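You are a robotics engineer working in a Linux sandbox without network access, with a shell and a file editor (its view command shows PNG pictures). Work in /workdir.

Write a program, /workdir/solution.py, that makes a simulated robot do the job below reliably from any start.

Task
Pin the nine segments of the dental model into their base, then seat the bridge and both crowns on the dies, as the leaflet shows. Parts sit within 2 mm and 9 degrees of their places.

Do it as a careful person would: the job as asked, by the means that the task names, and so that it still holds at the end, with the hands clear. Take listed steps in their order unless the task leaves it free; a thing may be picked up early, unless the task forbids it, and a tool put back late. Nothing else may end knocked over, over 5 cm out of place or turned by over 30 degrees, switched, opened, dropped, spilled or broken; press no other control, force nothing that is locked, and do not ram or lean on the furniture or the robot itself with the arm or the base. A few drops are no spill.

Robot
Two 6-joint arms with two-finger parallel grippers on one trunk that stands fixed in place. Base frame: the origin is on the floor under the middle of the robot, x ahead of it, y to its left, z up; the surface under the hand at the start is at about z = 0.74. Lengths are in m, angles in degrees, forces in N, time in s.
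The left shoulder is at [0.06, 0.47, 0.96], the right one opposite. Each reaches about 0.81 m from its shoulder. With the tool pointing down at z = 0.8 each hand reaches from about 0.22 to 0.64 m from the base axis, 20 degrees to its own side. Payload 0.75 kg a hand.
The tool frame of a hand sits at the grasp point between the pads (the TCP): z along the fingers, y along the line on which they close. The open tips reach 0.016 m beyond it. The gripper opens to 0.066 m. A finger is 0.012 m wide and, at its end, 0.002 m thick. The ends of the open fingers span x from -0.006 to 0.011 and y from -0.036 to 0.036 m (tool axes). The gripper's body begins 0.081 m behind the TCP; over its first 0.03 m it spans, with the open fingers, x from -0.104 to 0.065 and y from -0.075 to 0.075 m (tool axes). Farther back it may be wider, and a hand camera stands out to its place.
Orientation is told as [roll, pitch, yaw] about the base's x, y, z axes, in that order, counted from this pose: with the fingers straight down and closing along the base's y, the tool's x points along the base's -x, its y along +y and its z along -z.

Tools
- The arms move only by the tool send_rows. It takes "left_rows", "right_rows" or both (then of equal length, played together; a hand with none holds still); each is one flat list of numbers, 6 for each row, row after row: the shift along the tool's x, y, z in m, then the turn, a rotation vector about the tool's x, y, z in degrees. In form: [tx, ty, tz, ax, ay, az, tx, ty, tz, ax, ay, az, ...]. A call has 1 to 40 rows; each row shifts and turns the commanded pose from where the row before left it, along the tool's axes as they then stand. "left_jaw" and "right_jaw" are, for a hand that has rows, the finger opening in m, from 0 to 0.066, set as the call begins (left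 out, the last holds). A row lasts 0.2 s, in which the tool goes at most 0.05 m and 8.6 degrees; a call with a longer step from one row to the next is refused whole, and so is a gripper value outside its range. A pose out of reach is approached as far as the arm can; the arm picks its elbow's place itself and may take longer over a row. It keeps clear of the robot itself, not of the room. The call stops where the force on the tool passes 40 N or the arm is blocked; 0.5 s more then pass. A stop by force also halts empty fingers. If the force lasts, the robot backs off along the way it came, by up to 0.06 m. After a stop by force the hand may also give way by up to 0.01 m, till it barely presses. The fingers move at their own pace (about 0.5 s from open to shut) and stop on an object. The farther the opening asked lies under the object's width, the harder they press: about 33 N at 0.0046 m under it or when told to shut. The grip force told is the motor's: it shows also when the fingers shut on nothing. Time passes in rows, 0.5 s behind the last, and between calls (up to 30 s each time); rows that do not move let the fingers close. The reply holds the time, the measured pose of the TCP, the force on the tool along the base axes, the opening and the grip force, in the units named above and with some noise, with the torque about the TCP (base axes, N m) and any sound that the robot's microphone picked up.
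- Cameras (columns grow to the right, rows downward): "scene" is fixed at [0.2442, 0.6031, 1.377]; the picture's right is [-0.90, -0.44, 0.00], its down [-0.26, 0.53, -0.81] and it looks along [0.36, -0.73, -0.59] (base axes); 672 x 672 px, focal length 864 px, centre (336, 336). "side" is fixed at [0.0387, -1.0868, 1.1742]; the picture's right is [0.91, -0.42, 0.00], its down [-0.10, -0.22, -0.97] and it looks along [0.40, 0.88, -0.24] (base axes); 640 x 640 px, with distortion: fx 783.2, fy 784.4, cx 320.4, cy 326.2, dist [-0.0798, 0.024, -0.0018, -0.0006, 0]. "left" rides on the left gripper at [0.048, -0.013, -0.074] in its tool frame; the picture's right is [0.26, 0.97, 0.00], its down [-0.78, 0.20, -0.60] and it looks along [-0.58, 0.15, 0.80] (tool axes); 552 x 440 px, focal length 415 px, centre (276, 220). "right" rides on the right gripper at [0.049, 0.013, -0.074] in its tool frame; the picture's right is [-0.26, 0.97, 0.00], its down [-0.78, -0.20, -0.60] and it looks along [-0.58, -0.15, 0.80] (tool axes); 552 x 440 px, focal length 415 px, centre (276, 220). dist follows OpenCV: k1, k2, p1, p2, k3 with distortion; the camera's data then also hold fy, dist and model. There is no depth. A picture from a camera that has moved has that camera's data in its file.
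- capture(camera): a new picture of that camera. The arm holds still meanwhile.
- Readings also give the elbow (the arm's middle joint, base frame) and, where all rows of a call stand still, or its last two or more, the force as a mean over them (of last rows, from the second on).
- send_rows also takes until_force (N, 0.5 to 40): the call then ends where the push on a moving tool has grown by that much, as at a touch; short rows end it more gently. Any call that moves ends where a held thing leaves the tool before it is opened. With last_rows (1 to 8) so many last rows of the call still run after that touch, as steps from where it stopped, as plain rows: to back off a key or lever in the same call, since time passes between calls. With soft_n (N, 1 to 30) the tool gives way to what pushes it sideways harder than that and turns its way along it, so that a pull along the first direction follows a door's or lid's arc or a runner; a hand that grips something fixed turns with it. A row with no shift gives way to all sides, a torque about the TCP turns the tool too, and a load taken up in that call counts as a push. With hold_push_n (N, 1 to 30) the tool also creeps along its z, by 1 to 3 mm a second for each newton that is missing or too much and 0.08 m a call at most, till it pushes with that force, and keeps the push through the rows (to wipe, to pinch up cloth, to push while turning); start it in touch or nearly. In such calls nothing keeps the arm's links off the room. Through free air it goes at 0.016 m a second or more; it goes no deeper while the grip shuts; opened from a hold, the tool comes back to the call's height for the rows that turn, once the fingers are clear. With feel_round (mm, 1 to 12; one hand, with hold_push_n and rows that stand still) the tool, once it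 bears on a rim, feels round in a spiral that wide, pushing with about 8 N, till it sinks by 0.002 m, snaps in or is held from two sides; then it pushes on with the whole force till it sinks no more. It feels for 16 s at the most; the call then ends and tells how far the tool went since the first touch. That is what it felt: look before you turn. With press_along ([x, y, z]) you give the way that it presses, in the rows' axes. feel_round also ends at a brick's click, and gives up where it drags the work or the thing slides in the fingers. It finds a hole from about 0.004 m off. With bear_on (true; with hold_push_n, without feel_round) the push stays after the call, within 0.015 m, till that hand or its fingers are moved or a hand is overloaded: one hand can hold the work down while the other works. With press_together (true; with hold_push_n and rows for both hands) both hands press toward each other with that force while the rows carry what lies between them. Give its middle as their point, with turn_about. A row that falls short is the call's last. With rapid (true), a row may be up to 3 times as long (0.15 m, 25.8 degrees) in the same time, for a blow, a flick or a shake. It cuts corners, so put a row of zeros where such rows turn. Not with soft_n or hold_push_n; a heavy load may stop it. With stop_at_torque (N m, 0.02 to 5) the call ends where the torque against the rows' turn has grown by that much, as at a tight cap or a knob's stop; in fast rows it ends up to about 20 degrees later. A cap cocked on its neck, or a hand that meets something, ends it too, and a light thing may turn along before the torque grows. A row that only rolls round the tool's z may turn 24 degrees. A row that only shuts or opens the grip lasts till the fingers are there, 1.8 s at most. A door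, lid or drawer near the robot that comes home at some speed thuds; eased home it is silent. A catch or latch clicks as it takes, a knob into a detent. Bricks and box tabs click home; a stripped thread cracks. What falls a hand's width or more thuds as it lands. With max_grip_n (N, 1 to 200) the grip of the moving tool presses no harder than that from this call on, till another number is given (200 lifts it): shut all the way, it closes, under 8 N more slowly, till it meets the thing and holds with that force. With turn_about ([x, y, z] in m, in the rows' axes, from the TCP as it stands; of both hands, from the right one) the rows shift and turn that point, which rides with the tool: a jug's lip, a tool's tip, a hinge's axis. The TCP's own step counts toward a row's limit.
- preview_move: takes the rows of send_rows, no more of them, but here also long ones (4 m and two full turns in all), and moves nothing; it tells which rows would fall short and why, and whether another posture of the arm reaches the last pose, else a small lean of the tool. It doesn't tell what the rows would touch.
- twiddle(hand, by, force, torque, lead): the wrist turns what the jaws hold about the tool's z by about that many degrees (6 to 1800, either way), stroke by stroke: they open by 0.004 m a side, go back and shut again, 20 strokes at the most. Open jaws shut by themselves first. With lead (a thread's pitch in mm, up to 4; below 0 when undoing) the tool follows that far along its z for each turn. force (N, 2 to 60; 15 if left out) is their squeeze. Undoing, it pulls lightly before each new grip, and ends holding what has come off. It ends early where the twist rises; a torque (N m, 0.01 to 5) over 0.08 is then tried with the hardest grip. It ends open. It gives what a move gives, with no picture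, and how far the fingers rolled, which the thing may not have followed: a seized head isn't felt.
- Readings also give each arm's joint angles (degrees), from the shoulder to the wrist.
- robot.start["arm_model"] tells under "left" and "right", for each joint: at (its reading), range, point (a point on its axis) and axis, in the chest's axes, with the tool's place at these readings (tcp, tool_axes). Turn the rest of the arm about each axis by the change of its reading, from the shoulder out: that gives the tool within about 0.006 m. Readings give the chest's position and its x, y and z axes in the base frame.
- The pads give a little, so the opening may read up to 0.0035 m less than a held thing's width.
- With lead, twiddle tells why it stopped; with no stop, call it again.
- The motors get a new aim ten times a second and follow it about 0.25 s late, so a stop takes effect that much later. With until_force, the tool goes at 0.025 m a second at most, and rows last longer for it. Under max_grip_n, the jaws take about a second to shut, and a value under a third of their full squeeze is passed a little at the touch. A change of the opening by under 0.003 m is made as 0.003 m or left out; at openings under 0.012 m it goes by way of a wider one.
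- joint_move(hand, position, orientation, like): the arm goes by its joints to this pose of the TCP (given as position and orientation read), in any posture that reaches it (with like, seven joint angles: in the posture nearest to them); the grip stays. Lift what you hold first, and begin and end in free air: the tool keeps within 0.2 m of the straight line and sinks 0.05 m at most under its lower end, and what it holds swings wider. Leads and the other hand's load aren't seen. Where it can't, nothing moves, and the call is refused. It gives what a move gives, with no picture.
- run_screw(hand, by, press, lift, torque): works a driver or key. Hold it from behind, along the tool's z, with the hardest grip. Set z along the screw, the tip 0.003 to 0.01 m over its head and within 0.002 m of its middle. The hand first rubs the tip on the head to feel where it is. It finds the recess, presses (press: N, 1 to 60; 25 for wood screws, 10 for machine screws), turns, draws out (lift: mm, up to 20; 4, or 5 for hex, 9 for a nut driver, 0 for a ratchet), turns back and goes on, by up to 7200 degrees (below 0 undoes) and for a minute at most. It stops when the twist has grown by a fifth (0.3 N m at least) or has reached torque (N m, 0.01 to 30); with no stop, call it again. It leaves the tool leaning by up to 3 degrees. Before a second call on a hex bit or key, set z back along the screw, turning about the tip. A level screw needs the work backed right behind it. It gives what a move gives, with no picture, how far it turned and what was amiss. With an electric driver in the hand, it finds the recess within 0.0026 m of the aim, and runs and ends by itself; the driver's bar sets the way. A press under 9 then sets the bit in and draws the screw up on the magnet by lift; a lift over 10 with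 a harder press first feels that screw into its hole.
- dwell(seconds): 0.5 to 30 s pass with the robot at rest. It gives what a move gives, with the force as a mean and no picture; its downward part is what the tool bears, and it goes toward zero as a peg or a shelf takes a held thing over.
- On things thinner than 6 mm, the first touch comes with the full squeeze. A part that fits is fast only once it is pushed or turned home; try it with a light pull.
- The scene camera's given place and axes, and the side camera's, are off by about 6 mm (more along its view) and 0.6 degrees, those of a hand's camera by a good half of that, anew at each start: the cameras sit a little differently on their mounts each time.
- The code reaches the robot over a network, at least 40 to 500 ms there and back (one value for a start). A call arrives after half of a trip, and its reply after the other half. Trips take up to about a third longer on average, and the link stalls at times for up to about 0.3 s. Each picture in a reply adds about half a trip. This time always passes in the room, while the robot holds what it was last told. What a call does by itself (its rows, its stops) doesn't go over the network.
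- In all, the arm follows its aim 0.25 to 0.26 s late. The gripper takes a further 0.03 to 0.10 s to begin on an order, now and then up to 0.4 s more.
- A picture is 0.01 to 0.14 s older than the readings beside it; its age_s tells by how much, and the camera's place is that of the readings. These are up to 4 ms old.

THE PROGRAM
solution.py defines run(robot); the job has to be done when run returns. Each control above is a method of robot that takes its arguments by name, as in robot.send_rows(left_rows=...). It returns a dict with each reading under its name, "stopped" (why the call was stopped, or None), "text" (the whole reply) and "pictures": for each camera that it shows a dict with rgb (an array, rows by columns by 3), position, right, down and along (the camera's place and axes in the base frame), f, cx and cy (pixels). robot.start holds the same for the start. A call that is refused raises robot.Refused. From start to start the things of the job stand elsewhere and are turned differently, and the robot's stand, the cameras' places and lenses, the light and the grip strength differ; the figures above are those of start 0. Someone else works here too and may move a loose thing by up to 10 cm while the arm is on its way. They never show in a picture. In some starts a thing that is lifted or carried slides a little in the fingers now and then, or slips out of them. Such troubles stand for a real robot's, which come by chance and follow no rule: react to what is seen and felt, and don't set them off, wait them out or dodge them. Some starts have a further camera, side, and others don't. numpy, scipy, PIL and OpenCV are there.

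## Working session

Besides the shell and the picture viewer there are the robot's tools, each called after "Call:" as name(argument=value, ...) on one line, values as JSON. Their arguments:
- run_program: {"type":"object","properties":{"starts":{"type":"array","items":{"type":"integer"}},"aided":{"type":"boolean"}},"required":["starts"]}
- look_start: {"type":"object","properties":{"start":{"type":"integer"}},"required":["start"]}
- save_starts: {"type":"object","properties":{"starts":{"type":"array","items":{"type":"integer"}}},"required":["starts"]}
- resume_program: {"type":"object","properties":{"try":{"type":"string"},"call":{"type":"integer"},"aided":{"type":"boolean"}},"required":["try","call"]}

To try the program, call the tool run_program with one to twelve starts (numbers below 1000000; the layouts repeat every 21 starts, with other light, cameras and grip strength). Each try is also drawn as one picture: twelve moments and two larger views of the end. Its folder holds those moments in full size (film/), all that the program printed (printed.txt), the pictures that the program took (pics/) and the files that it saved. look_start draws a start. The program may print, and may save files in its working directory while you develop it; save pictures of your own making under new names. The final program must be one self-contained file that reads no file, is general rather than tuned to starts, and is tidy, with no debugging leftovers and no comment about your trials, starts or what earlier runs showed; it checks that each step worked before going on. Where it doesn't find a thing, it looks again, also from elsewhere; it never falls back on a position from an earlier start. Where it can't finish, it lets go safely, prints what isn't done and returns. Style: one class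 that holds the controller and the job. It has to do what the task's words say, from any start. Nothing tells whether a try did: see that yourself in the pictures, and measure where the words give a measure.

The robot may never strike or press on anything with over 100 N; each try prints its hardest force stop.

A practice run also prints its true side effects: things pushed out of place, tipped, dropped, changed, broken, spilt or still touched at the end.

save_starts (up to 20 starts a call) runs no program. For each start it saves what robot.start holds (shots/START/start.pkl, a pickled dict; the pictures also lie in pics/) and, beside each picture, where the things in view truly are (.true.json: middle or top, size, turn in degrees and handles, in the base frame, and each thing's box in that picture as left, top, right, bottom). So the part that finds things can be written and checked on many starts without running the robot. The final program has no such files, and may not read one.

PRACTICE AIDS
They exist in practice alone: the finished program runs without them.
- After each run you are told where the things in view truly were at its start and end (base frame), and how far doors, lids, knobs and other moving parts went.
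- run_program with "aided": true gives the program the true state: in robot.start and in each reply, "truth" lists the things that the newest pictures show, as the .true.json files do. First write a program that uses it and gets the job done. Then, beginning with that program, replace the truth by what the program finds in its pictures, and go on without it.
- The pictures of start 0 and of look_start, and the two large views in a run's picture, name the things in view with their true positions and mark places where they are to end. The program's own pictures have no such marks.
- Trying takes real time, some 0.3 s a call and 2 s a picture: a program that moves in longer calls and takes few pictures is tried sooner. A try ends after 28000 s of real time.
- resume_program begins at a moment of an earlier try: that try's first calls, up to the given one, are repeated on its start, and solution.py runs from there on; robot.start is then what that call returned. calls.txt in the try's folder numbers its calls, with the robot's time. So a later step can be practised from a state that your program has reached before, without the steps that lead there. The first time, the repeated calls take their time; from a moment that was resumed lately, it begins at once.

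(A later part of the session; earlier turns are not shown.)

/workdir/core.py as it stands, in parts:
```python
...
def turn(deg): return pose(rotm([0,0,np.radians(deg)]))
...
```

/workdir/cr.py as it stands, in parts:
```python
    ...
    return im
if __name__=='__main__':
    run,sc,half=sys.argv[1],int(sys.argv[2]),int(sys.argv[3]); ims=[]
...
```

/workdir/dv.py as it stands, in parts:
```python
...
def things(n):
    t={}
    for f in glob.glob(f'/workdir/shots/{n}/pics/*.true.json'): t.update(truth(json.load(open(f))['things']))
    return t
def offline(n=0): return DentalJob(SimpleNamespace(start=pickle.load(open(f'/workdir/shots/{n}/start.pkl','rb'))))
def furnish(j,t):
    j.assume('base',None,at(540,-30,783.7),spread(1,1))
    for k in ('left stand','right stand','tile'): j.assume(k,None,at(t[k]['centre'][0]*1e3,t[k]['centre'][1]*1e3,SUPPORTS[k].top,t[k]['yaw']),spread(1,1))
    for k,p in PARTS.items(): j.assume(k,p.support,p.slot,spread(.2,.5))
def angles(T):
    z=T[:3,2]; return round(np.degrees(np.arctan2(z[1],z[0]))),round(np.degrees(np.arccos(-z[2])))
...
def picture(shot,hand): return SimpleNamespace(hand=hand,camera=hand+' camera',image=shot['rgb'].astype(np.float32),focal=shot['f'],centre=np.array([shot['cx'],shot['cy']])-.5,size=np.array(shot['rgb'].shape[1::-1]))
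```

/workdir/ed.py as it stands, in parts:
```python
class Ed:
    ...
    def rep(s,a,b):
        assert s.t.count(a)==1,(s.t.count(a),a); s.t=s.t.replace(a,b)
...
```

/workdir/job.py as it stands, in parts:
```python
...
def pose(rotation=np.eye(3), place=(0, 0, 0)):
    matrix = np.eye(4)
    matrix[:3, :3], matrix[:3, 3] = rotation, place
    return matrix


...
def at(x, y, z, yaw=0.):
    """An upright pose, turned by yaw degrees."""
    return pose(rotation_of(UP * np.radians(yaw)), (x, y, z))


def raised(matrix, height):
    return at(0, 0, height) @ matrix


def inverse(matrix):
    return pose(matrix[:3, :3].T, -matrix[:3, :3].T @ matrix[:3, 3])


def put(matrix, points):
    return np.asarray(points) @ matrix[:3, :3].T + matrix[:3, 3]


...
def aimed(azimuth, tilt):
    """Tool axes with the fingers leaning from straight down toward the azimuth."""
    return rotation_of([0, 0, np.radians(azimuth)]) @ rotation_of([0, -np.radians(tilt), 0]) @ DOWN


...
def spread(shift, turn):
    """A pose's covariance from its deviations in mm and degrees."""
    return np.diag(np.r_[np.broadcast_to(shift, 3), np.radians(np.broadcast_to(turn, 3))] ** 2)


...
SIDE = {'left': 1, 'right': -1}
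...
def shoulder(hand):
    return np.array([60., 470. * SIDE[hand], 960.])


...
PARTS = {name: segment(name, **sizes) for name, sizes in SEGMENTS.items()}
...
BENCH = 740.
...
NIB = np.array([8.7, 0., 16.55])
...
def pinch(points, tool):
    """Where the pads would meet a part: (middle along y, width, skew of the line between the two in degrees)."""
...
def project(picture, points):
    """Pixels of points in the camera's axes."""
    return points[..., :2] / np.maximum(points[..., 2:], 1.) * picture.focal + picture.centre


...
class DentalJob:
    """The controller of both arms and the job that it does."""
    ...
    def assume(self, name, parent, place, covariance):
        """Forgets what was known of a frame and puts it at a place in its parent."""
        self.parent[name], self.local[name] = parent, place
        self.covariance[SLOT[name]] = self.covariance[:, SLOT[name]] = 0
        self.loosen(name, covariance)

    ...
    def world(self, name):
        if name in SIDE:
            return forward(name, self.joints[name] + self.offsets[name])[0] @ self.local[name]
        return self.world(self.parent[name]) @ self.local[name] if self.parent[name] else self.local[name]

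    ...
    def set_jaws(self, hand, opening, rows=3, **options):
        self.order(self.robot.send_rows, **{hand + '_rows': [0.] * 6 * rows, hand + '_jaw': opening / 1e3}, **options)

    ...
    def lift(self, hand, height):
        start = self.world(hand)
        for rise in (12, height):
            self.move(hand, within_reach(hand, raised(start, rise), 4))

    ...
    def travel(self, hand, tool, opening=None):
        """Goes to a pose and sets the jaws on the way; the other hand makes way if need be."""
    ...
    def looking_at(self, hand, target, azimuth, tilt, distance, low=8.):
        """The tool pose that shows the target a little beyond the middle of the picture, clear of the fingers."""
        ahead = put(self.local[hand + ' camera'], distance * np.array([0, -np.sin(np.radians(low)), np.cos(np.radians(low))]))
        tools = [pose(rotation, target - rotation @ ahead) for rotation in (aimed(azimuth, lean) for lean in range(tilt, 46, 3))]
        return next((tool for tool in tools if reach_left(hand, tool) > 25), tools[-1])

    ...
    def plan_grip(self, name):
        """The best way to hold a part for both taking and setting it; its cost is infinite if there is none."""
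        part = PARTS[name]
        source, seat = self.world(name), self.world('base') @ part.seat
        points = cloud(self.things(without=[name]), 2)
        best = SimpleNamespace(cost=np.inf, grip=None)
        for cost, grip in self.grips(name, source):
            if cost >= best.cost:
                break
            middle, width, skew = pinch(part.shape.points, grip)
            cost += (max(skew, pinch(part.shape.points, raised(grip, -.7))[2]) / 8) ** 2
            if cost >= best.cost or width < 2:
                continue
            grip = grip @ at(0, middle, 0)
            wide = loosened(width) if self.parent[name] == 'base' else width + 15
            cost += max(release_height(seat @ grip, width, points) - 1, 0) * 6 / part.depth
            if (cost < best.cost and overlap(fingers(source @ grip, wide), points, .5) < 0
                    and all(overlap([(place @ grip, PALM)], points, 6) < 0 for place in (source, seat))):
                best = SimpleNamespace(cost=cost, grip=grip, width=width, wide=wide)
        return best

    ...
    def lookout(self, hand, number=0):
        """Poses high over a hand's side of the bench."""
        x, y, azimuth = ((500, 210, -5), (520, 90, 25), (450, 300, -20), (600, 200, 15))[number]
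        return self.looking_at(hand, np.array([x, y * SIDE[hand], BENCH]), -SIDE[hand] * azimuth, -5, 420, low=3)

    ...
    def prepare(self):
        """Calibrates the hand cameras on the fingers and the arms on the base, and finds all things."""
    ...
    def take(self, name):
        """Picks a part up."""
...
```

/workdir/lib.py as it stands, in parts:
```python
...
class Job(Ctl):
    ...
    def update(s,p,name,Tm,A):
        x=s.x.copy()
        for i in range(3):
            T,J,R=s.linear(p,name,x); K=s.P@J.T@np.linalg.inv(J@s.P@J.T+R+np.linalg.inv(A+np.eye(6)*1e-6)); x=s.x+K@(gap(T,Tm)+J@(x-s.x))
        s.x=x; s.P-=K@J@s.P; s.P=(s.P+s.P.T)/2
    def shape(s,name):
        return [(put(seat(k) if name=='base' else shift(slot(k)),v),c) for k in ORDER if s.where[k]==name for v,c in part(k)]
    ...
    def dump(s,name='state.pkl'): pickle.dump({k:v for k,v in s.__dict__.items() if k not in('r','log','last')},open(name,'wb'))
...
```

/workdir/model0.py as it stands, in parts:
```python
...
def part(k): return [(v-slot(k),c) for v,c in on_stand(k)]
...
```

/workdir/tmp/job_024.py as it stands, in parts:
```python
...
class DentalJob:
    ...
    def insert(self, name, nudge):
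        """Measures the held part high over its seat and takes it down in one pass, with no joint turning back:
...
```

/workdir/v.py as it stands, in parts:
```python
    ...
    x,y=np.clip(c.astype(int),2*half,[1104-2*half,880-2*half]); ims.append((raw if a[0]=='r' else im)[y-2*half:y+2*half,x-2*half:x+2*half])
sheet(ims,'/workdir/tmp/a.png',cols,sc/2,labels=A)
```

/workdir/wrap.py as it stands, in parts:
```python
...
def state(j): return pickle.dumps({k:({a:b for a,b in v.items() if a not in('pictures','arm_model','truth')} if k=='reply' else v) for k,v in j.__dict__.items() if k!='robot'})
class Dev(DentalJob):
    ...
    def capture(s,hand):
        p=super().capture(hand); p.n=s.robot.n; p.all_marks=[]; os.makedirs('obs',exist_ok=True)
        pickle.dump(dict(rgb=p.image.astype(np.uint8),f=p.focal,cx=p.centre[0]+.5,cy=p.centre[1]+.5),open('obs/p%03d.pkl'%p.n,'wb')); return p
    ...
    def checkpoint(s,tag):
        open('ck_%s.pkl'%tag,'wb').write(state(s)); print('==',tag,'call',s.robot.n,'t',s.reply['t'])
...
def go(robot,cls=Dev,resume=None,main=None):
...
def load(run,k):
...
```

```bash
cd /workdir && cat wrap.py; cat solution.py; cat dv.py; cat ed.py; cat sm.py; cat tplan.py; cat lg.sh
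```

```text
"""dev wrapper: logs, dumps of every observe, checkpoints"""
import traceback,shutil
from dv import *
class Proxy:
    def __init__(s,robot): s.r=robot; s.n=0; s.start=robot.start; s.Refused=robot.Refused; s.log=[]; s.seen={a:(np.array(b['centre'])*1e3,b['yaw']) for a,b in truth(robot.start.get('truth') or []).items()}; s.now=None
    def __getattr__(s,k):
        def call(**kw):
            s.n+=1; r=getattr(s.r,k)(**kw); s.log.append((s.n,k,kw,{a:b for a,b in r.items() if a not in('pictures',)}))
            odd={a:b for a,b in r.items() if b and not(a in('text','t','pictures','truth') or a.startswith(('left','right','chest')))}
            for a,b in truth(r.get('truth') or []).items():
                c=np.array(b['centre'])*1e3; o=s.seen.get(a); s.seen[a]=c,b['yaw']
                if o is not None and a!=s.now and (np.linalg.norm(c-o[0])>3.5 or abs((b['yaw']-o[1]+180)%360-180)>5): print('  ## moved',s.n,a,o,'->',c,b['yaw'],b.get('tilt'))
            if odd: print('  !!',s.n,k,str(odd)[:200])
            return r
        return call
def state(j): return pickle.dumps({k:({a:b for a,b in v.items() if a not in('pictures','arm_model','truth')} if k=='reply' else v) for k,v in j.__dict__.items() if k!='robot'})
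class Dev(DentalJob):
    quiet=False
    def capture(s,hand):
        p=super().capture(hand); p.n=s.robot.n; p.all_marks=[]; os.makedirs('obs',exist_ok=True)
        pickle.dump(dict(rgb=p.image.astype(np.uint8),f=p.focal,cx=p.centre[0]+.5,cy=p.centre[1]+.5),open('obs/p%03d.pkl'%p.n,'wb')); return p
    def shown(s,names,P):
        tot=0
        for p in P:
            o=s.outline(p,names); tot+=o.weights.sum()
            if len(o.points) and getattr(s,'inside',0): p.all_marks.append((o,*find_edges(p,o.pixels,o.normals,o.tints,2))); np.save('obs/c%03d.npy'%p.n,np.median(o.pixels,0))
        r=super().shown(names,P); s.share=r,tot
        if not getattr(s,'inside',0): print('   shown',names[0].split()[0],'%.2f/%d'%s.share)
        return r
    def move(s,hand,tool,learn=False):
        super().move(hand,tool,learn); e=put(s.world(hand),NIB)-put(tool,NIB); print('    m%d'%s.robot.n,hand[0],e.round(1),'%.1f'%np.degrees(np.linalg.norm(gap(tool,s.world(hand))[3:])))
    def observe(s,name,*P,**kw):
        os.makedirs('obs',exist_ok=True); s.k=getattr(s,'k',0)+1; st=state(s); t=time.process_time()
        cam=P[0].camera; A=inverse(s.world(cam))@s.world(name); s.inside=1; r=super().observe(name,*P,**kw); s.inside=0; e=gap(A,inverse(s.world(cam))@s.world(name))
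        pickle.dump((st,name,[(p.n,p.hand) for p in P],kw),open('obs/%03d.pkl'%s.k,'wb'))
        for p in P:
            p.all_marks=p.all_marks[-2:]; cv2.imwrite('obs/d%03d.jpg'%p.n,draw(p),[1,85])
        print('  o%d c%s %s %s%.2f/%d'%(s.k,'+'.join(str(p.n)+p.hand[0] for p in P),name.split()[0],'' if r else 'FAIL ',*s.share),e[:3].round(1),np.degrees(e[3:]).round(1),'%.1fs'%(time.process_time()-t),file=s.out,flush=True)
        return r
    def checkpoint(s,tag):
        open('ck_%s.pkl'%tag,'wb').write(state(s)); print('==',tag,'call',s.robot.n,'t',s.reply['t'])
    def fit(s,name,*a,**kw):
        s.checkpoint(name.split()[0]); s.robot.now=name; return super().fit(name,*a,**kw)
    def turn_support(s,name): print('  ## turning',name,s.robot.n); super().turn_support(name)
    def press(s,name): print('  ## pressing',name,s.robot.n); super().press(name)
    def command_joints(s,hand,joints):
        super().command_joints(hand,joints)
        if 'leaflet' in s.robot.seen:
            c,yaw=s.robot.seen['leaflet']; P=put(inverse(at(c[0],c[1],740,yaw)),cloud(whole_hand(s.world(hand),s.opening(hand)),5))
            d=np.maximum((P[:,2]*193-(P[:,1]+96.5)*265)/328,np.abs(P[:,0])-210).min()
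            if d<min(12,getattr(s,'least',99)-2): s.least=d; print('  ## leaflet %.0f at'%d,s.robot.n,hand)
    @property
    def out(s): return sys.stdout
def go(robot,cls=Dev,resume=None,main=None):
    R=Proxy(robot); shutil.copy('/workdir/job.py','job_used.py')
    if resume:
        j=cls.__new__(cls); j.__dict__.update(pickle.load(open(resume[0],'rb'))); j.robot=R; R.n=resume[1]
    else: j=cls(R)
    real=sys.stdout; sys.stdout=open('full.txt','w',1)
    try: (main or cls.run)(j)
    except Exception: traceback.print_exc(file=sys.stdout)
    sys.stdout=real; pickle.dump(R.log,open('calls.pkl','wb')); open('ck_end.pkl','wb').write(state(j))
    print(open('full.txt').readlines()[-1][-120:].strip(),'cpu %.0f'%time.process_time())
def load(run,k):
    st,name,P,kw=pickle.load(open(glob.glob(f'/workdir/runs/{run}/obs/{k:03d}.pkl')[0],'rb')); j=DentalJob.__new__(DentalJob); j.__dict__.update(pickle.loads(st))
    return j,name,[picture(pickle.load(open(glob.glob(f'/workdir/runs/{run}/obs/p{n:03d}.pkl')[0],'rb')),h) for n,h in P]
import sys; sys.path.insert(0,'/workdir')
from wrap import *
def run(robot): go(robot)
import pickle,json,glob,time,sys,os
from job import *
np.set_printoptions(precision=2,suppress=True,linewidth=200)
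def truth(L): return {(('left stand' if t['centre'][1]>0 else 'right stand') if t['name']=='die stand' else 'tile' if t['name']=='mixing tile' else t['name']):t for t in L}
def things(n):
    t={}
    for f in glob.glob(f'/workdir/shots/{n}/pics/*.true.json'): t.update(truth(json.load(open(f))['things']))
    return t
def offline(n=0): return DentalJob(SimpleNamespace(start=pickle.load(open(f'/workdir/shots/{n}/start.pkl','rb'))))
def furnish(j,t):
    j.assume('base',None,at(540,-30,783.7),spread(1,1))
    for k in ('left stand','right stand','tile'): j.assume(k,None,at(t[k]['centre'][0]*1e3,t[k]['centre'][1]*1e3,SUPPORTS[k].top,t[k]['yaw']),spread(1,1))
    for k,p in PARTS.items(): j.assume(k,p.support,p.slot,spread(.2,.5))
def angles(T):
    z=T[:3,2]; return round(np.degrees(np.arctan2(z[1],z[0]))),round(np.degrees(np.arccos(-z[2])))
def show(T): return np.r_[T[:3,3],Rotation.from_matrix(T[:3,:3]).as_euler('xyz',degrees=True)]
def draw(p,k=2):
    im=cv2.resize(p.image[...,::-1].astype(np.uint8),None,fx=k,fy=k,interpolation=cv2.INTER_CUBIC)
    for o,m,f in getattr(p,'all_marks',[]) or ([p.marks] if hasattr(p,'marks') else []):
        for (u,v),ok in zip(o.pixels,f&(np.abs(m)<1)): cv2.circle(im,(int(((u+.5)*k-.5)*8),int(((v+.5)*k-.5)*8)),5,(0,255,0) if ok else (0,0,255),-1,cv2.LINE_AA,3)
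    return im
def picture(shot,hand): return SimpleNamespace(hand=hand,camera=hand+' camera',image=shot['rgb'].astype(np.float32),focal=shot['f'],centre=np.array([shot['cx'],shot['cy']])-.5,size=np.array(shot['rgb'].shape[1::-1]))
class Ed:
    def __enter__(s): s.t=open('job.py').read(); return s
    def __exit__(s,e,*a):
        if e is None: open('job.py','w').write(s.t)
    def rep(s,a,b):
        assert s.t.count(a)==1,(s.t.count(a),a); s.t=s.t.replace(a,b)
    def between(s,a,b,new):
        assert s.t.count(a)==1,(s.t.count(a),a); i=s.t.index(a); k=s.t.index(b,i+1); s.t=s.t[:i]+new+s.t[k:]
"""sm.py runs: one line per part"""
import sys,glob,re
ALL='-a' in sys.argv
for run in sys.argv[1:]:
  for d in sorted(glob.glob(f'runs/{run}*')):
    T=open(d+'/full.txt').read(); print(d[5:],*[l for l in T.split('== ')[0].split('\n') if 'FAIL' in l or '##' in l or '!!' in l or 'Giving' in l])
    short=[]
    for blk in T.split('== ')[1:]:
        L=blk.split('\n'); out=L[0].split()[0]+'@'+L[0].split()[2]; n=0
        for l in L[1:]:
            s=l.split()
            if not s: continue
            f=[float(x) for x in re.findall(r'-?\d+\.\d*(?:e-?\d+)?',l)]
            if s[0]=='width': out+=' w%.1f/%.1f'%tuple(f[:2])
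            elif s[0]=='grip': out+=' g'
            elif s[0]=='aim': n+=1; last=f
            elif s[0]=='enter':
                if n: out+=' | a%d(%.1f,%.1f)'%(n,last[1],last[2]); n=0
                out+=' e%.1f'%f[2]
            elif s[0]=='at': seat=f
            elif s[0]=='room': out+=' IN(%.1f,%.1f) r%.1f'%(seat[0],seat[1],f[0])
            elif s[0]=='free': out+=' rel%.1f'%f[0]
            elif s[0]=='SEATED': out+=' S[%.1f %.1f %.1f|%.0f %.0f %.0f]'%tuple(f[:6])
            elif s[0]=='!!' or s[0]=='##' or 'Trouble:' in l or s[0] in('Trying','Giving') or 'Error' in l: out+=' <'+l.strip()[:110]+'>'
        tries=out.count('|')-out.count('S['); odd='<' in out or tries>2 or out.count(' g')>3 or out.count(' w')!=1 or out.count('S[')!=1
        if odd or ALL: print('  ',out+(' a%d..'%n if n else ''))
        else: short.append('%s%d/%d'%(L[0][:2],out.count(' g'),tries))
    print('   ok:',*short)
from dv import *
t0=time.time()
for n in map(int,sys.argv[1:]) if sys.argv[1:] else range(21):
    j=offline(n); furnish(j,things(n)); o=[]
    for k,p in PARTS.items():
        g=j.plan_grip(k); s='%s %.1f'%(k[:3],g.cost)
        if g.cost>6.5 and k[:3]!='can':
            t=time.time()
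            try:
                place,h=j.plan_turn(p.support); A=j.world(p.support); s+='->[%s %.0f h%s %.0fs]'%((place-A)[:2,3].round(),np.degrees(gap(A,place)[5]),angles(h),time.time()-t); j.assume(p.support,None,place,spread(1,1)); s+='%.1f'%j.plan_grip(k).cost
            except Trouble as e: s+=' NOTURN'
        o.append(s); j.assume(k,'base',p.seat,spread(.1,.1))
    print(n,*o,flush=True)
#!/bin/bash
# lg.sh run part [part2]: compact log of a part
awk -v p="== $2" 'index($0,"== ")==1{on=index($0,p)==1} on' runs/$1/full.txt | grep -v "^  File\|^    [a-z~^]\+[ .(_~^]" | sed -E 's/ +/ /g; s/ [0-9.]+s$//; s/\[ /[/g; s/ \]/]/g' | awk '/^ m[0-9]/{printf "%s;",$0;m=1;next} {if(m)print "";m=0;print}'
```

```bash
cd /workdir && cat > tmp/t1.py <<'E'
from dv import *
for n in range(21):
    j=offline(n); furnish(j,things(n)); o=[]
    for k,p in PARTS.items():
        if k[:3] in('fro','can','pre','bar','bac','sil'):
            g=j.plan_grip(k)
            if g.grip is not None:
                nib=put(g.grip,NIB); ws=[pinch(p.shape.points,at(*nib)@at(0,0,0,a)@at(*-nib)@g.grip)[1] for a in(-24,-12,12,24)]
                o.append('%s %.1f %s w%.1f l%.1f'%(k[:3],g.cost,angles(g.grip),g.width,g.width-min(ws)))
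        j.assume(k,'base',p.seat,spread(.1,.1))
    print(n,*o,sep=' | ',flush=True)
E
PYTHONPATH=. timeout 550 python tmp/t1.py
```

```text
Traceback (most recent call last):
  File "/workdir/tmp/t1.py", line 1, in <module>
    from dv import *
  File "/workdir/dv.py", line 2, in <module>
    from job import *
  File "/workdir/job.py", line 10, in <module>
    import cv2
ModuleNotFoundError: No module named 'cv2'
```

View /workdir/start0/pics/000_scene.png

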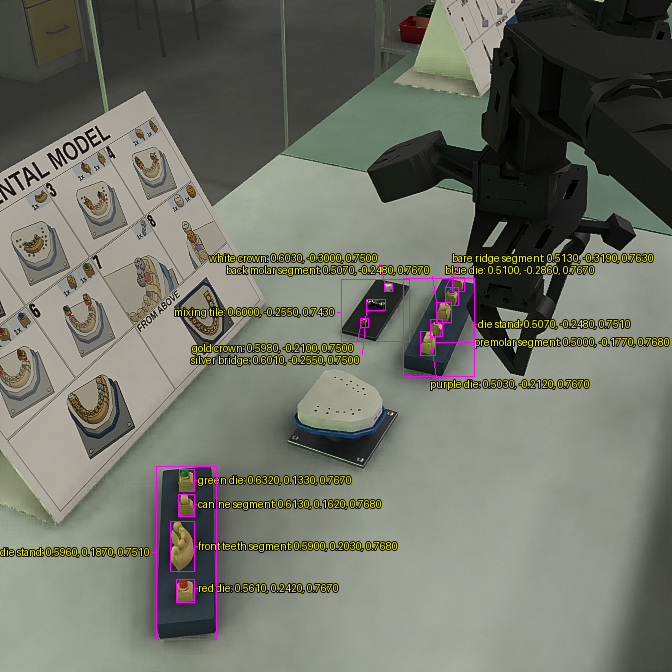

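```bash
cd /workdir && echo $PYTHONPATH; cp tmp/t1.py t1.py; timeout 550 python t1.py
```

```text
0 | fro 3.9 (25, 35) w6.5 l-0.1 | can 5.1 (75, 35) w7.4 l0.3 | pre 2.1 (180, 40) w9.0 l0.3 | bar 3.3 (0, 40) w13.5 l-0.9 | bac 1.6 (45, 35) w10.6 l0.2 | sil 2.3 (30, 30) w10.1 l0.0
1 | fro 3.5 (25, 40) w6.5 l-0.1 | can 5.1 (135, 40) w7.2 l0.2 | pre 2.1 (180, 40) w9.0 l0.3 | bar 3.3 (0, 40) w13.5 l-0.9 | bac 1.6 (45, 35) w10.6 l0.2 | sil 2.3 (30, 30) w10.1 l0.0
2 | fro 3.5 (25, 40) w6.5 l-0.1 | can 5.0 (90, 35) w7.2 l-0.2 | pre 2.1 (180, 40) w9.0 l0.3 | bar 3.3 (0, 40) w13.5 l-0.9 | bac 1.6 (45, 35) w10.6 l0.2 | sil 3.0 (10, 35) w10.1 l0.1
3 | fro 3.5 (25, 40) w6.5 l-0.1 | can 5.1 (135, 40) w7.2 l0.2 | pre 2.1 (180, 40) w9.0 l0.3 | bar 3.3 (0, 40) w13.5 l-0.9 | bac 1.6 (45, 35) w10.6 l0.2 | sil 2.3 (30, 30) w10.1 l0.0
4 | fro 4.1 (25, 35) w6.5 l-0.1 | can 5.0 (90, 35) w7.2 l-0.2 | pre 2.1 (180, 40) w9.0 l0.3 | bar 3.3 (0, 40) w13.5 l-0.9 | bac 1.6 (45, 35) w10.6 l0.2 | sil 2.3 (30, 30) w10.1 l0.0
5 | fro 3.6 (40, 40) w6.6 l0.1 | can 5.0 (90, 35) w7.2 l-0.2 | pre 2.1 (180, 40) w9.0 l0.3 | bar 3.3 (0, 40) w13.5 l-0.9 | bac 1.6 (45, 35) w10.6 l0.2 | sil 2.2 (25, 35) w10.0 l-0.0
6 | fro 5.1 (60, 45) w26.1 l6.3 | can 5.0 (90, 35) w7.2 l-0.2 | pre 2.1 (180, 40) w9.0 l0.3 | bar 3.3 (0, 40) w13.5 l-0.9 | bac 1.6 (45, 35) w10.6 l0.2 | sil 2.2 (25, 35) w10.0 l-0.0
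7 | fro 3.5 (25, 40) w6.5 l-0.1 | can 5.0 (90, 35) w7.2 l-0.2 | pre 2.1 (180, 40) w9.0 l0.3 | bar 3.3 (0, 40) w13.5 l-0.9 | bac 1.6 (45, 35) w10.6 l0.2 | sil 2.3 (30, 30) w10.1 l0.0
8 | fro 3.5 (25, 40) w6.5 l-0.1 | can 5.1 (135, 40) w7.2 l0.2 | pre 2.1 (180, 40) w9.0 l0.3 | bar 3.3 (0, 40) w13.5 l-0.9 | bac 1.6 (45, 35) w10.6 l0.2 | sil 4.1 (25, 25) w10.0 l-0.0
9 | fro 3.6 (40, 40) w6.6 l0.1 | can 5.0 (90, 35) w7.2 l-0.2 | pre 2.1 (180, 40) w9.0 l0.3 | bar 3.3 (0, 40) w13.5 l-0.9 | bac 1.6 (45, 35) w10.6 l0.2 | sil 2.7 (20, 30) w10.0 l-0.0
10 | fro 3.5 (25, 40) w6.5 l-0.1 | can 5.0 (90, 35) w7.2 l-0.2 | pre 2.1 (180, 40) w9.0 l0.3 | bar 3.3 (0, 40) w13.5 l-0.9 | bac 1.6 (45, 35) w10.6 l0.2 | sil 2.3 (30, 30) w10.1 l0.0
11 | fro 4.2 (40, 35) w6.6 l0.1 | can 5.0 (90, 35) w7.2 l-0.2 | pre 2.1 (180, 40) w9.0 l0.3 | bar 3.3 (0, 40) w13.5 l-0.9 | bac 1.6 (45, 35) w10.6 l0.2 | sil 2.3 (30, 30) w10.1 l0.0
12 | fro 3.9 (25, 35) w6.5 l-0.1 | can 5.0 (90, 35) w7.2 l-0.2 | pre 2.1 (180, 40) w9.0 l0.3 | bar 3.3 (0, 40) w13.5 l-0.9 | bac 1.6 (45, 35) w10.6 l0.2 | sil 2.3 (30, 30) w10.1 l0.0
13 | fro 3.5 (25, 40) w6.5 l-0.1 | can 5.0 (90, 35) w7.2 l-0.2 | pre 2.1 (180, 40) w9.0 l0.3 | bar 3.3 (0, 40) w13.5 l-0.9 | bac 1.6 (45, 35) w10.6 l0.2 | sil 2.4 (30, 30) w10.1 l0.0
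14 | fro 4.4 (25, 35) w6.5 l-0.1 | can 5.0 (90, 35) w7.2 l-0.2 | pre 2.1 (180, 40) w9.0 l0.3 | bar 3.3 (0, 40) w13.5 l-0.9 | bac 1.6 (45, 35) w10.6 l0.2 | sil 2.3 (30, 30) w10.1 l0.0
15 | fro 4.6 (45, 35) w6.6 l0.1 | can 5.0 (90, 35) w7.2 l-0.2 | pre 2.5 (-165, 30) w8.6 l-0.3 | bar 3.4 (20, 30) w15.0 l1.5 | bac 1.6 (45, 35) w10.6 l0.2 | sil 3.5 (5, 40) w10.1 l0.0
16 | fro 5.1 (60, 45) w26.1 l6.3 | can 5.0 (90, 35) w7.2 l-0.2 | pre 2.1 (180, 40) w9.0 l0.3 | bar 3.3 (0, 40) w13.5 l-0.9 | bac 1.6 (45, 35) w10.6 l0.2 | sil 2.2 (25, 35) w10.0 l-0.0
17 | fro 3.5 (25, 40) w6.5 l-0.1 | can 5.0 (90, 35) w7.2 l-0.2 | pre 2.1 (180, 40) w9.0 l0.3 | bar 3.3 (0, 40) w13.5 l-0.9 | bac 1.6 (45, 35) w10.6 l0.2 | sil 2.3 (30, 30) w10.1 l0.0
18 | fro 3.5 (25, 40) w6.5 l-0.1 | can 5.1 (135, 40) w7.2 l0.2 | pre 2.1 (180, 40) w9.0 l0.3 | bar 3.3 (0, 40) w13.5 l-0.9 | bac 1.6 (45, 35) w10.6 l0.2 | sil 2.3 (30, 30) w10.1 l0.0
19 | fro 3.5 (25, 40) w6.5 l-0.1 | can 5.0 (90, 35) w7.2 l-0.2 | pre 2.1 (180, 40) w9.0 l0.3 | bar 3.3 (0, 40) w13.5 l-0.9 | bac 1.6 (45, 35) w10.6 l0.2 | sil 2.2 (25, 35) w10.0 l-0.0
20 | fro 4.0 (40, 40) w6.6 l0.1 | can 5.1 (75, 40) w7.5 l0.3 | pre 2.1 (180, 40) w9.0 l0.3 | bar 3.3 (0, 40) w13.5 l-0.9 | bac 1.6 (45, 35) w10.6 l0.2 | sil 2.2 (25, 35) w10.0 l-0.0
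```

```bash
cd /workdir && ./lg.sh 040_start14 green | cut -c1-220 | tail -22; ./lg.sh 040_start17 green | cut -c1-220 | tail -18; ls runs | tail -22; python - <<'E'
import pickle
for r,n in(('040_start14',633),('040_start17',590),('034_start6',343)):
    L=pickle.load(open(f'/workdir/runs/{r}/calls.pkl','rb'))
    for c in L:
        if n-2<=c[0]<=n+3: print(r,c[0],c[1],c[3].get('stopped'),c[3].get('left_grip_width'),c[3].get('right_grip_width'))
    print([t for c in L[-60:] for t in (c[3].get('truth') or []) if t['name'].startswith('green' if '040' in r else 'prem')][-1:])
E
```

```text
 o238 c694l left FAIL 0.49/224 [0. 0. 0.] [0. 0. 0.]
 o239 c700l left 0.60/223 [3.1 0.6 -1.1] [-0. -0.1 0.1]
 shown green 0.00/87
Trying again: the green die is not where it was.
 o240 c704l left 0.59/217 [0.1 -0.3 -0.6] [-0. 0. 0.2]
 o241 c704l left 0.59/217 [0.1 -0.3 -0.6] [-0. 0. 0.2]
 o242 c704l left 0.59/217 [0.1 -0.3 -0.6] [-0. 0. 0.2]
 shown green 0.00/88
 o243 c710l left 0.78/250 [-0.8 -0.1 0.2] [0. -0. -1.5]
 o244 c710l left 0.78/250 [24.3 -0.3 0.2] [0. -0. -1.5]
 o245 c710l left 0.78/250 [-25.8 -0. 0.2] [0. 0. -1.5]
 o246 c710l left FAIL 0.47/262 [0. 0. 0.] [0. 0. 0.]
 o247 c710l left FAIL 0.55/216 [0. 0. 0.] [0. 0. 0.]
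 o248 c710l left FAIL 0.39/262 [0. 0. 0.] [0. 0. 0.]
 o249 c710l left FAIL 0.45/227 [0. 0. 0.] [0. 0. 0.]
 o250 c716l left 0.60/221 [2. 0.9 -1.3] [-0. -0.1 0.2]
 o251 c716l left 0.60/220 [2.1 1. -1.4] [-0.1 -0.1 0.2]
 o252 c716l left 0.60/220 [2.1 1. -1.4] [-0.1 -0.1 0.2]
 shown green 0.00/87
Trying again: the green die is not where it was.
Giving up: the green die could not be fitted.
Not done: green die, back molar segment, silver bridge, gold crown, white crown.
 shown green 0.00/88
Trying again: the green die is not where it was.
 m647 l [0.3 -1.7 0.9] 0.5; m648 l [-0.3 -1.4 0.4] 0.3;
 o179 c651l left 0.62/237 [0.4 -0.1 -0.2] [-0.1 0. 0.1]
 shown green 0.00/89
 o180 c656l left 0.80/228 [-1.3 1.1 0.] [-0. 0.1 -3.3]
 o181 c661l left 0.63/242 [-0.6 -0.4 -1.2] [-0.2 0.1 0.]
 shown green 0.00/88
Trying again: the green die is not where it was.
 m664 l [0.2 -1.1 0.5] 0.1; m665 l [-0.1 -1.1 -0.2] 0.2;
 o182 c668l left 0.63/241 [-0.3 0.6 0.2] [-0.1 0.1 -0.]
 shown green 0.00/88
 o183 c673l left 0.80/228 [1. 0.8 0.2] [0. 0.1 -3.4]
 o184 c678l left 0.62/234 [-0.4 0.1 -0.9] [-0.2 0.1 0.1]
 shown green 0.00/87
Trying again: the green die is not where it was.
Giving up: the green die could not be fitted.
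Not done: green die, back molar segment, silver bridge, gold crown, white crown.
032_start6
033_start6
034_start0
034_start12
034_start19
034_start6
035_start6
036_start6
037_start12
038_start12
039_start0
039_start1
039_start19
039_start20
040_start11
040_start14
040_start16
040_start17
040_start18
040_start20
040_start40
040_start9
040_start14 631 joint_move None 0.0049 0.066
040_start14 632 dwell None 0.0049 0.066
040_start14 633 joint_move stopped (left hand): the held thing left the tool; the commanded pose is now the measured one 0.0 0.066
040_start14 634 send_rows None 0.0139 0.066
040_start14 635 joint_move None 0.0139 0.066
040_start14 636 joint_move None 0.0139 0.066
[{'name': 'green die', 'centre': [0.525, 0.187, 0.747], 'size': [0.014, 0.014, 0.032], 'yaw': 130.0, 'tilt': 90, 'foot_top_z': [0.74, 0.754]}]
040_start17 588 joint_move None 0.0049 0.066
040_start17 589 joint_move None 0.0 0.066
040_start17 590 joint_move stopped (left hand): the held thing left the tool; the commanded pose is now the measured one 0.0 0.066
040_start17 591 send_rows None 0.014 0.066
040_start17 592 joint_move None 0.014 0.066
040_start17 593 joint_move None 0.014 0.066
[{'name': 'green die', 'centre': [0.648, -0.008, 0.747], 'size': [0.014, 0.014, 0.032], 'yaw': 94.0, 'tilt': 90, 'foot_top_z': [0.74, 0.754]}]
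034_start6 341 capture None None None
034_start6 342 joint_move None 0.066 0.0083
034_start6 343 joint_move stopped (right hand): the held thing left the tool; the commanded pose is now the measured one 0.066 0.0
034_start6 344 send_rows None 0.066 0.014
034_start6 345 joint_move None 0.066 0.014
034_start6 346 send_rows None 0.066 0.0601
[{'name': 'premolar segment', 'centre': [0.247, -0.36, 0.747], 'size': [0.017, 0.014, 0.033], 'yaw': -145.0, 'tilt': 90, 'foot_top_z': [0.74, 0.754]}]
```

```bash
cd /workdir && python - <<'E'
from ed import Ed
with Ed() as e:
    e.rep("""            cost += (max(skew, pinch(part.shape.points, raised(grip, -.7))[2]) / 8) ** 2
""","""            cost += (max(skew, pinch(part.shape.points, raised(grip, -.7))[2]) / 8) ** 2
            # A part that would get narrower by turning in the fingers will turn.
            turned = [pinch(part.shape.points, at(*put(grip, NIB), turn) @ at(*-put(grip, NIB)) @ grip)[1] for turn in (-24, 24)]
            cost += 4 * max(width - min(turned) - .35, 0)
""")
E
python tplan.py 6 15 16
cat > solution.py <<'E'
import sys; sys.path.insert(0,'/workdir')
from wrap import *
def main(j):
    j.prepare(); rng=np.random.default_rng(int(j.joints['left'][0]*1e5)%1000)
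    spots={'left':[(400,90),(340,200),(400,330),(300,80)],'right':[(400,-40),(330,-130),(380,-230),(290,-330),(380,-420),(470,-460),(280,-20),(250,-230)]}
    for name,p in PARTS.items():
        j.robot.now=name; h=p.hand
        try:
            j.take(name); x,y=spots[h].pop(0); az=np.degrees(np.arctan2(y-470*SIDE[h],x-60))+rng.uniform(-60,60)
            R=aimed(az,rng.uniform(0,45)); j.travel(h,pose(R,np.array([x,y,BENCH+60])-R@NIB)); j.set_jaws(h,30); j.lift(h,40)
        except Trouble as t: print('Trying',t); j.set_jaws(h,30); j.lift(h,40)
        del j.local[name],j.parent[name]
    j.checkpoint('dropped'); D=[]
    def cap(h,tag):
        p=j.capture(h); D.append((tag,h,p.n,state(j),dict(j.robot.seen),j.robot.log[-1][3].get('truth'))); print('cap',tag,h,p.n)
    for h in SIDE: j.travel(h,j.lookout(h),66)
    for h in SIDE:
        for k,(x,y,az) in enumerate(((500,210,-5),(520,90,25),(450,300,-20),(600,200,15),(330,120,40),(330,330,10),(480,480,-10),(560,20,60))):
            try: j.travel(h,j.looking_at(h,np.array([x,y*SIDE[h],BENCH]),-SIDE[h]*az,-15,400,low=3),66); cap(h,'look%d'%k)
            except Trouble as t: print('Trying',t)
        j.travel(h,j.lookout(h),66)
    j.robot.capture(camera='scene')
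    for name,p in PARTS.items():
        c=j.robot.seen[name][0]; h='left' if c[1]>0 else 'right'; az=np.degrees(np.arctan2(*(c-shoulder(h))[1::-1]))
        for da,tilt in((0,-15),(50,10)):
            try: j.travel(h,j.looking_at(h,c,az+da,tilt,160),66); cap(h,name)
            except Trouble as t: print('Trying',t)
    pickle.dump(D,open('D.pkl','wb'))
def run(robot): go(robot,main=main)
E
```

```text
6 fro 5.3 can 5.0 pur 2.6 pre 2.1 bar 3.3 blu 1.6 red 2.8 gre 2.2 bac 1.6 sil 2.2 gol 1.5 whi 1.9
15 fro 4.6 can 5.0 pur 2.6 pre 2.5 bar 5.1 blu 1.6 red 2.8 gre 3.9 bac 1.6 sil 3.5 gol 1.6 whi 1.9
16 fro 5.7 can 5.0 pur 2.6 pre 2.1 bar 3.3 blu 1.6 red 2.8 gre 2.1 bac 1.6 sil 2.2 gol 1.7 whi 1.9
```

Call:
run_program(starts=[21,25], aided=true)

```text
start 21: the program ran to its end; ended at 403 s after 355 calls; force stops 0; side effects: none; picture: runs/041_start21/film.png
truly, at the start (base frame, m): front teeth segment middle [0.59, 0.203, 0.768], turned -57.0 degrees; canine segment middle [0.613, 0.162, 0.768], turned -57.0 degrees; premolar segment middle [0.5, -0.177, 0.768], turned -85.0 degrees; blue die middle [0.51, -0.286, 0.767], turned -85.0 degrees; green die middle [0.632, 0.133, 0.767], turned -57.0 degrees; purple die middle [0.503, -0.212, 0.767], turned -85.0 degrees; bare ridge segment middle [0.513, -0.319, 0.763], turned -85.0 degrees; red die middle [0.561, 0.242, 0.767], turned -57.0 degrees; back molar segment middle [0.507, -0.248, 0.767], turned -85.0 degrees; gold crown middle [0.598, -0.21, 0.75], turned -87.0 degrees; white crown middle [0.603, -0.3, 0.75], turned -87.0 degrees; silver bridge middle [0.601, -0.255, 0.75], turned 3.0 degrees; die stand middle [0.507, -0.248, 0.751], turned -85.0 degrees; mixing tile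 middle [0.6, -0.255, 0.743], turned -87.0 degrees
truly, at the end (base frame, m): front teeth segment middle [0.287, 0.12, 0.75], turned 170.0 degrees; canine segment middle [0.355, 0.18, 0.747], turned -155.0 degrees; premolar segment middle [0.307, -0.057, 0.747], turned -85.0 degrees; blue die middle [0.316, -0.408, 0.747], turned -147.0 degrees; green die middle [0.63, 0.134, 0.767], turned -57.0 degrees; purple die middle [0.444, 0.024, 0.744], turned 161.0 degrees; bare ridge segment middle [0.366, -0.205, 0.743], turned 50.0 degrees; red die middle [0.428, 0.354, 0.747], turned 174.0 degrees; back molar segment middle [0.506, -0.248, 0.767], turned -85.0 degrees; gold crown middle [0.598, -0.21, 0.75], turned -87.0 degrees; white crown middle [0.603, -0.3, 0.75], turned -87.0 degrees; silver bridge middle [0.601, -0.255, 0.75], turned 3.0 degrees; die stand middle [0.595, 0.188, 0.751], turned -57.0 degrees; die stand middle [0.506, -0.248, 0.751], turned -85.0 degrees; leaflet middle [0.827, 0.007, 0.873], turned -89.0 degrees; mixing tile middle [0.6, -0.255, 0.743], turned -87.0 degrees
KeyError: 'front teeth segment' cpu 27

start 25: the program ran to its end; ended at 753 s after 788 calls; force stops 0; side effects: none; picture: runs/041_start25/film.png
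truly, at the start (base frame, m): front teeth segment middle [0.485, 0.14, 0.768], turned -79.0 degrees; canine segment middle [0.491, 0.093, 0.768], turned -79.0 degrees; premolar segment middle [0.442, -0.109, 0.768], turned -89.0 degrees; blue die middle [0.443, -0.218, 0.767], turned -89.0 degrees; green die middle [0.498, 0.06, 0.767], turned -79.0 degrees; purple die middle [0.442, -0.144, 0.767], turned -89.0 degrees; bare ridge segment middle [0.444, -0.252, 0.763], turned -89.0 degrees; red die middle [0.473, 0.187, 0.767], turned -79.0 degrees; back molar segment middle [0.443, -0.18, 0.767], turned -89.0 degrees; gold crown middle [0.632, -0.173, 0.75], turned -100.0 degrees; white crown middle [0.617, -0.262, 0.75], turned -100.0 degrees; silver bridge middle [0.625, -0.218, 0.75], turned -10.0 degrees; die stand middle [0.443, -0.18, 0.751], turned -89.0 degrees; die stand middle [0.485, 0.123, 0.751], turned -79.0 degrees; mixing tile middle [0.624, -0.218, 0.743], turned -100.0 degrees
truly, at the end (base frame, m): front teeth segment middle [0.307, 0.06, 0.75], turned -15.0 degrees; canine segment middle [0.377, 0.187, 0.743], turned -61.0 degrees; premolar segment middle [0.251, -0.152, 0.747], turned -40.0 degrees; blue die middle [0.277, -0.412, 0.745], turned 150.0 degrees; green die middle [0.373, 0.119, 0.747], turned -119.0 degrees; purple die middle [0.418, -0.008, 0.747], turned 63.0 degrees; bare ridge segment middle [0.381, -0.261, 0.743], turned -81.0 degrees; red die middle [0.463, 0.373, 0.747], turned -65.0 degrees; back molar segment middle [0.426, -0.508, 0.747], turned 33.0 degrees; gold crown middle [0.224, -0.042, 0.744], turned -8.0 degrees; white crown middle [0.25, -0.3, 0.744], turned -58.0 degrees; silver bridge middle [0.446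, -0.484, 0.744], turned 106.0 degrees; die stand middle [0.441, -0.181, 0.751], turned -89.0 degrees; die stand middle [0.484, 0.124, 0.751], turned -78.0 degrees; mixing tile middle [0.624, -0.218, 0.743], turned -100.0 degrees
cap white crown right 788 cpu 33
```

```bash
cd /workdir && grep -v "^  o\|^    m\|shown\|grip miss" runs/041_start25/full.txt | grep "Trying\|==\|!!\|##" | head; cat > d1.py <<'E'
from dv import *
def data(run):
    out=[]
    for tag,h,n,st,seen,tr in pickle.load(open(f'runs/{run}/D.pkl','rb')):
        j=DentalJob.__new__(DentalJob); j.__dict__.update(pickle.loads(st))
        out.append(SimpleNamespace(tag=tag,hand=h,n=n,j=j,seen=seen,truth=tr,p=picture(pickle.load(open(f'runs/{run}/obs/p{n:03d}.pkl','rb')),h)))
    return out
def mont(ims,cols,f='tmp/a.png'):
    ims=list(ims); ims+=[ims[0]*0]*(-len(ims)%cols)
    cv2.imwrite(f,np.vstack([np.hstack(ims[i:i+cols]) for i in range(0,len(ims),cols)]))
if __name__=='__main__':
    D=data('041_start25'); L=[d for d in D if d.tag.startswith('look')]; print([(d.tag,d.hand) for d in L])
    mont([cv2.resize(d.p.image[::-1,::-1,::-1].astype(np.uint8),None,fx=.8,fy=.8,interpolation=cv2.INTER_AREA) for d in L],4)
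    ims=[]
    for d in D:
        if not d.tag.startswith('look'):
            c=d.seen[d.tag][0]; u=project(d.p,put(inverse(d.j.world(d.p.camera)),c)); im=cv2.getRectSubPix(d.p.image,(130,130),tuple(map(float,u)))
            ims.append(cv2.resize(im[::-1,::-1,::-1].astype(np.uint8),None,fx=2,fy=2,interpolation=cv2.INTER_CUBIC))
    mont(ims,6,'tmp/b.png')
E
python d1.py
```

```text
== dropped call 565 t 550.4
  ## moved 646 front teeth segment (array([379.,  50., 750.]), -4.0) -> [375.  50. 750.] -4.0 91
  ## moved 647 front teeth segment (array([375.,  50., 750.]), -4.0) -> [307.  60. 750.] -15.0 90
Trying a move was refused (it found no way there; nothing moved)
[('look0', 'left'), ('look1', 'left'), ('look2', 'left'), ('look3', 'left'), ('look4', 'left'), ('look5', 'left'), ('look6', 'left'), ('look7', 'left'), ('look0', 'right'), ('look1', 'right'), ('look2', 'right'), ('look3', 'right'), ('look4', 'right'), ('look5', 'right'), ('look6', 'right'), ('look7', 'right')]
```

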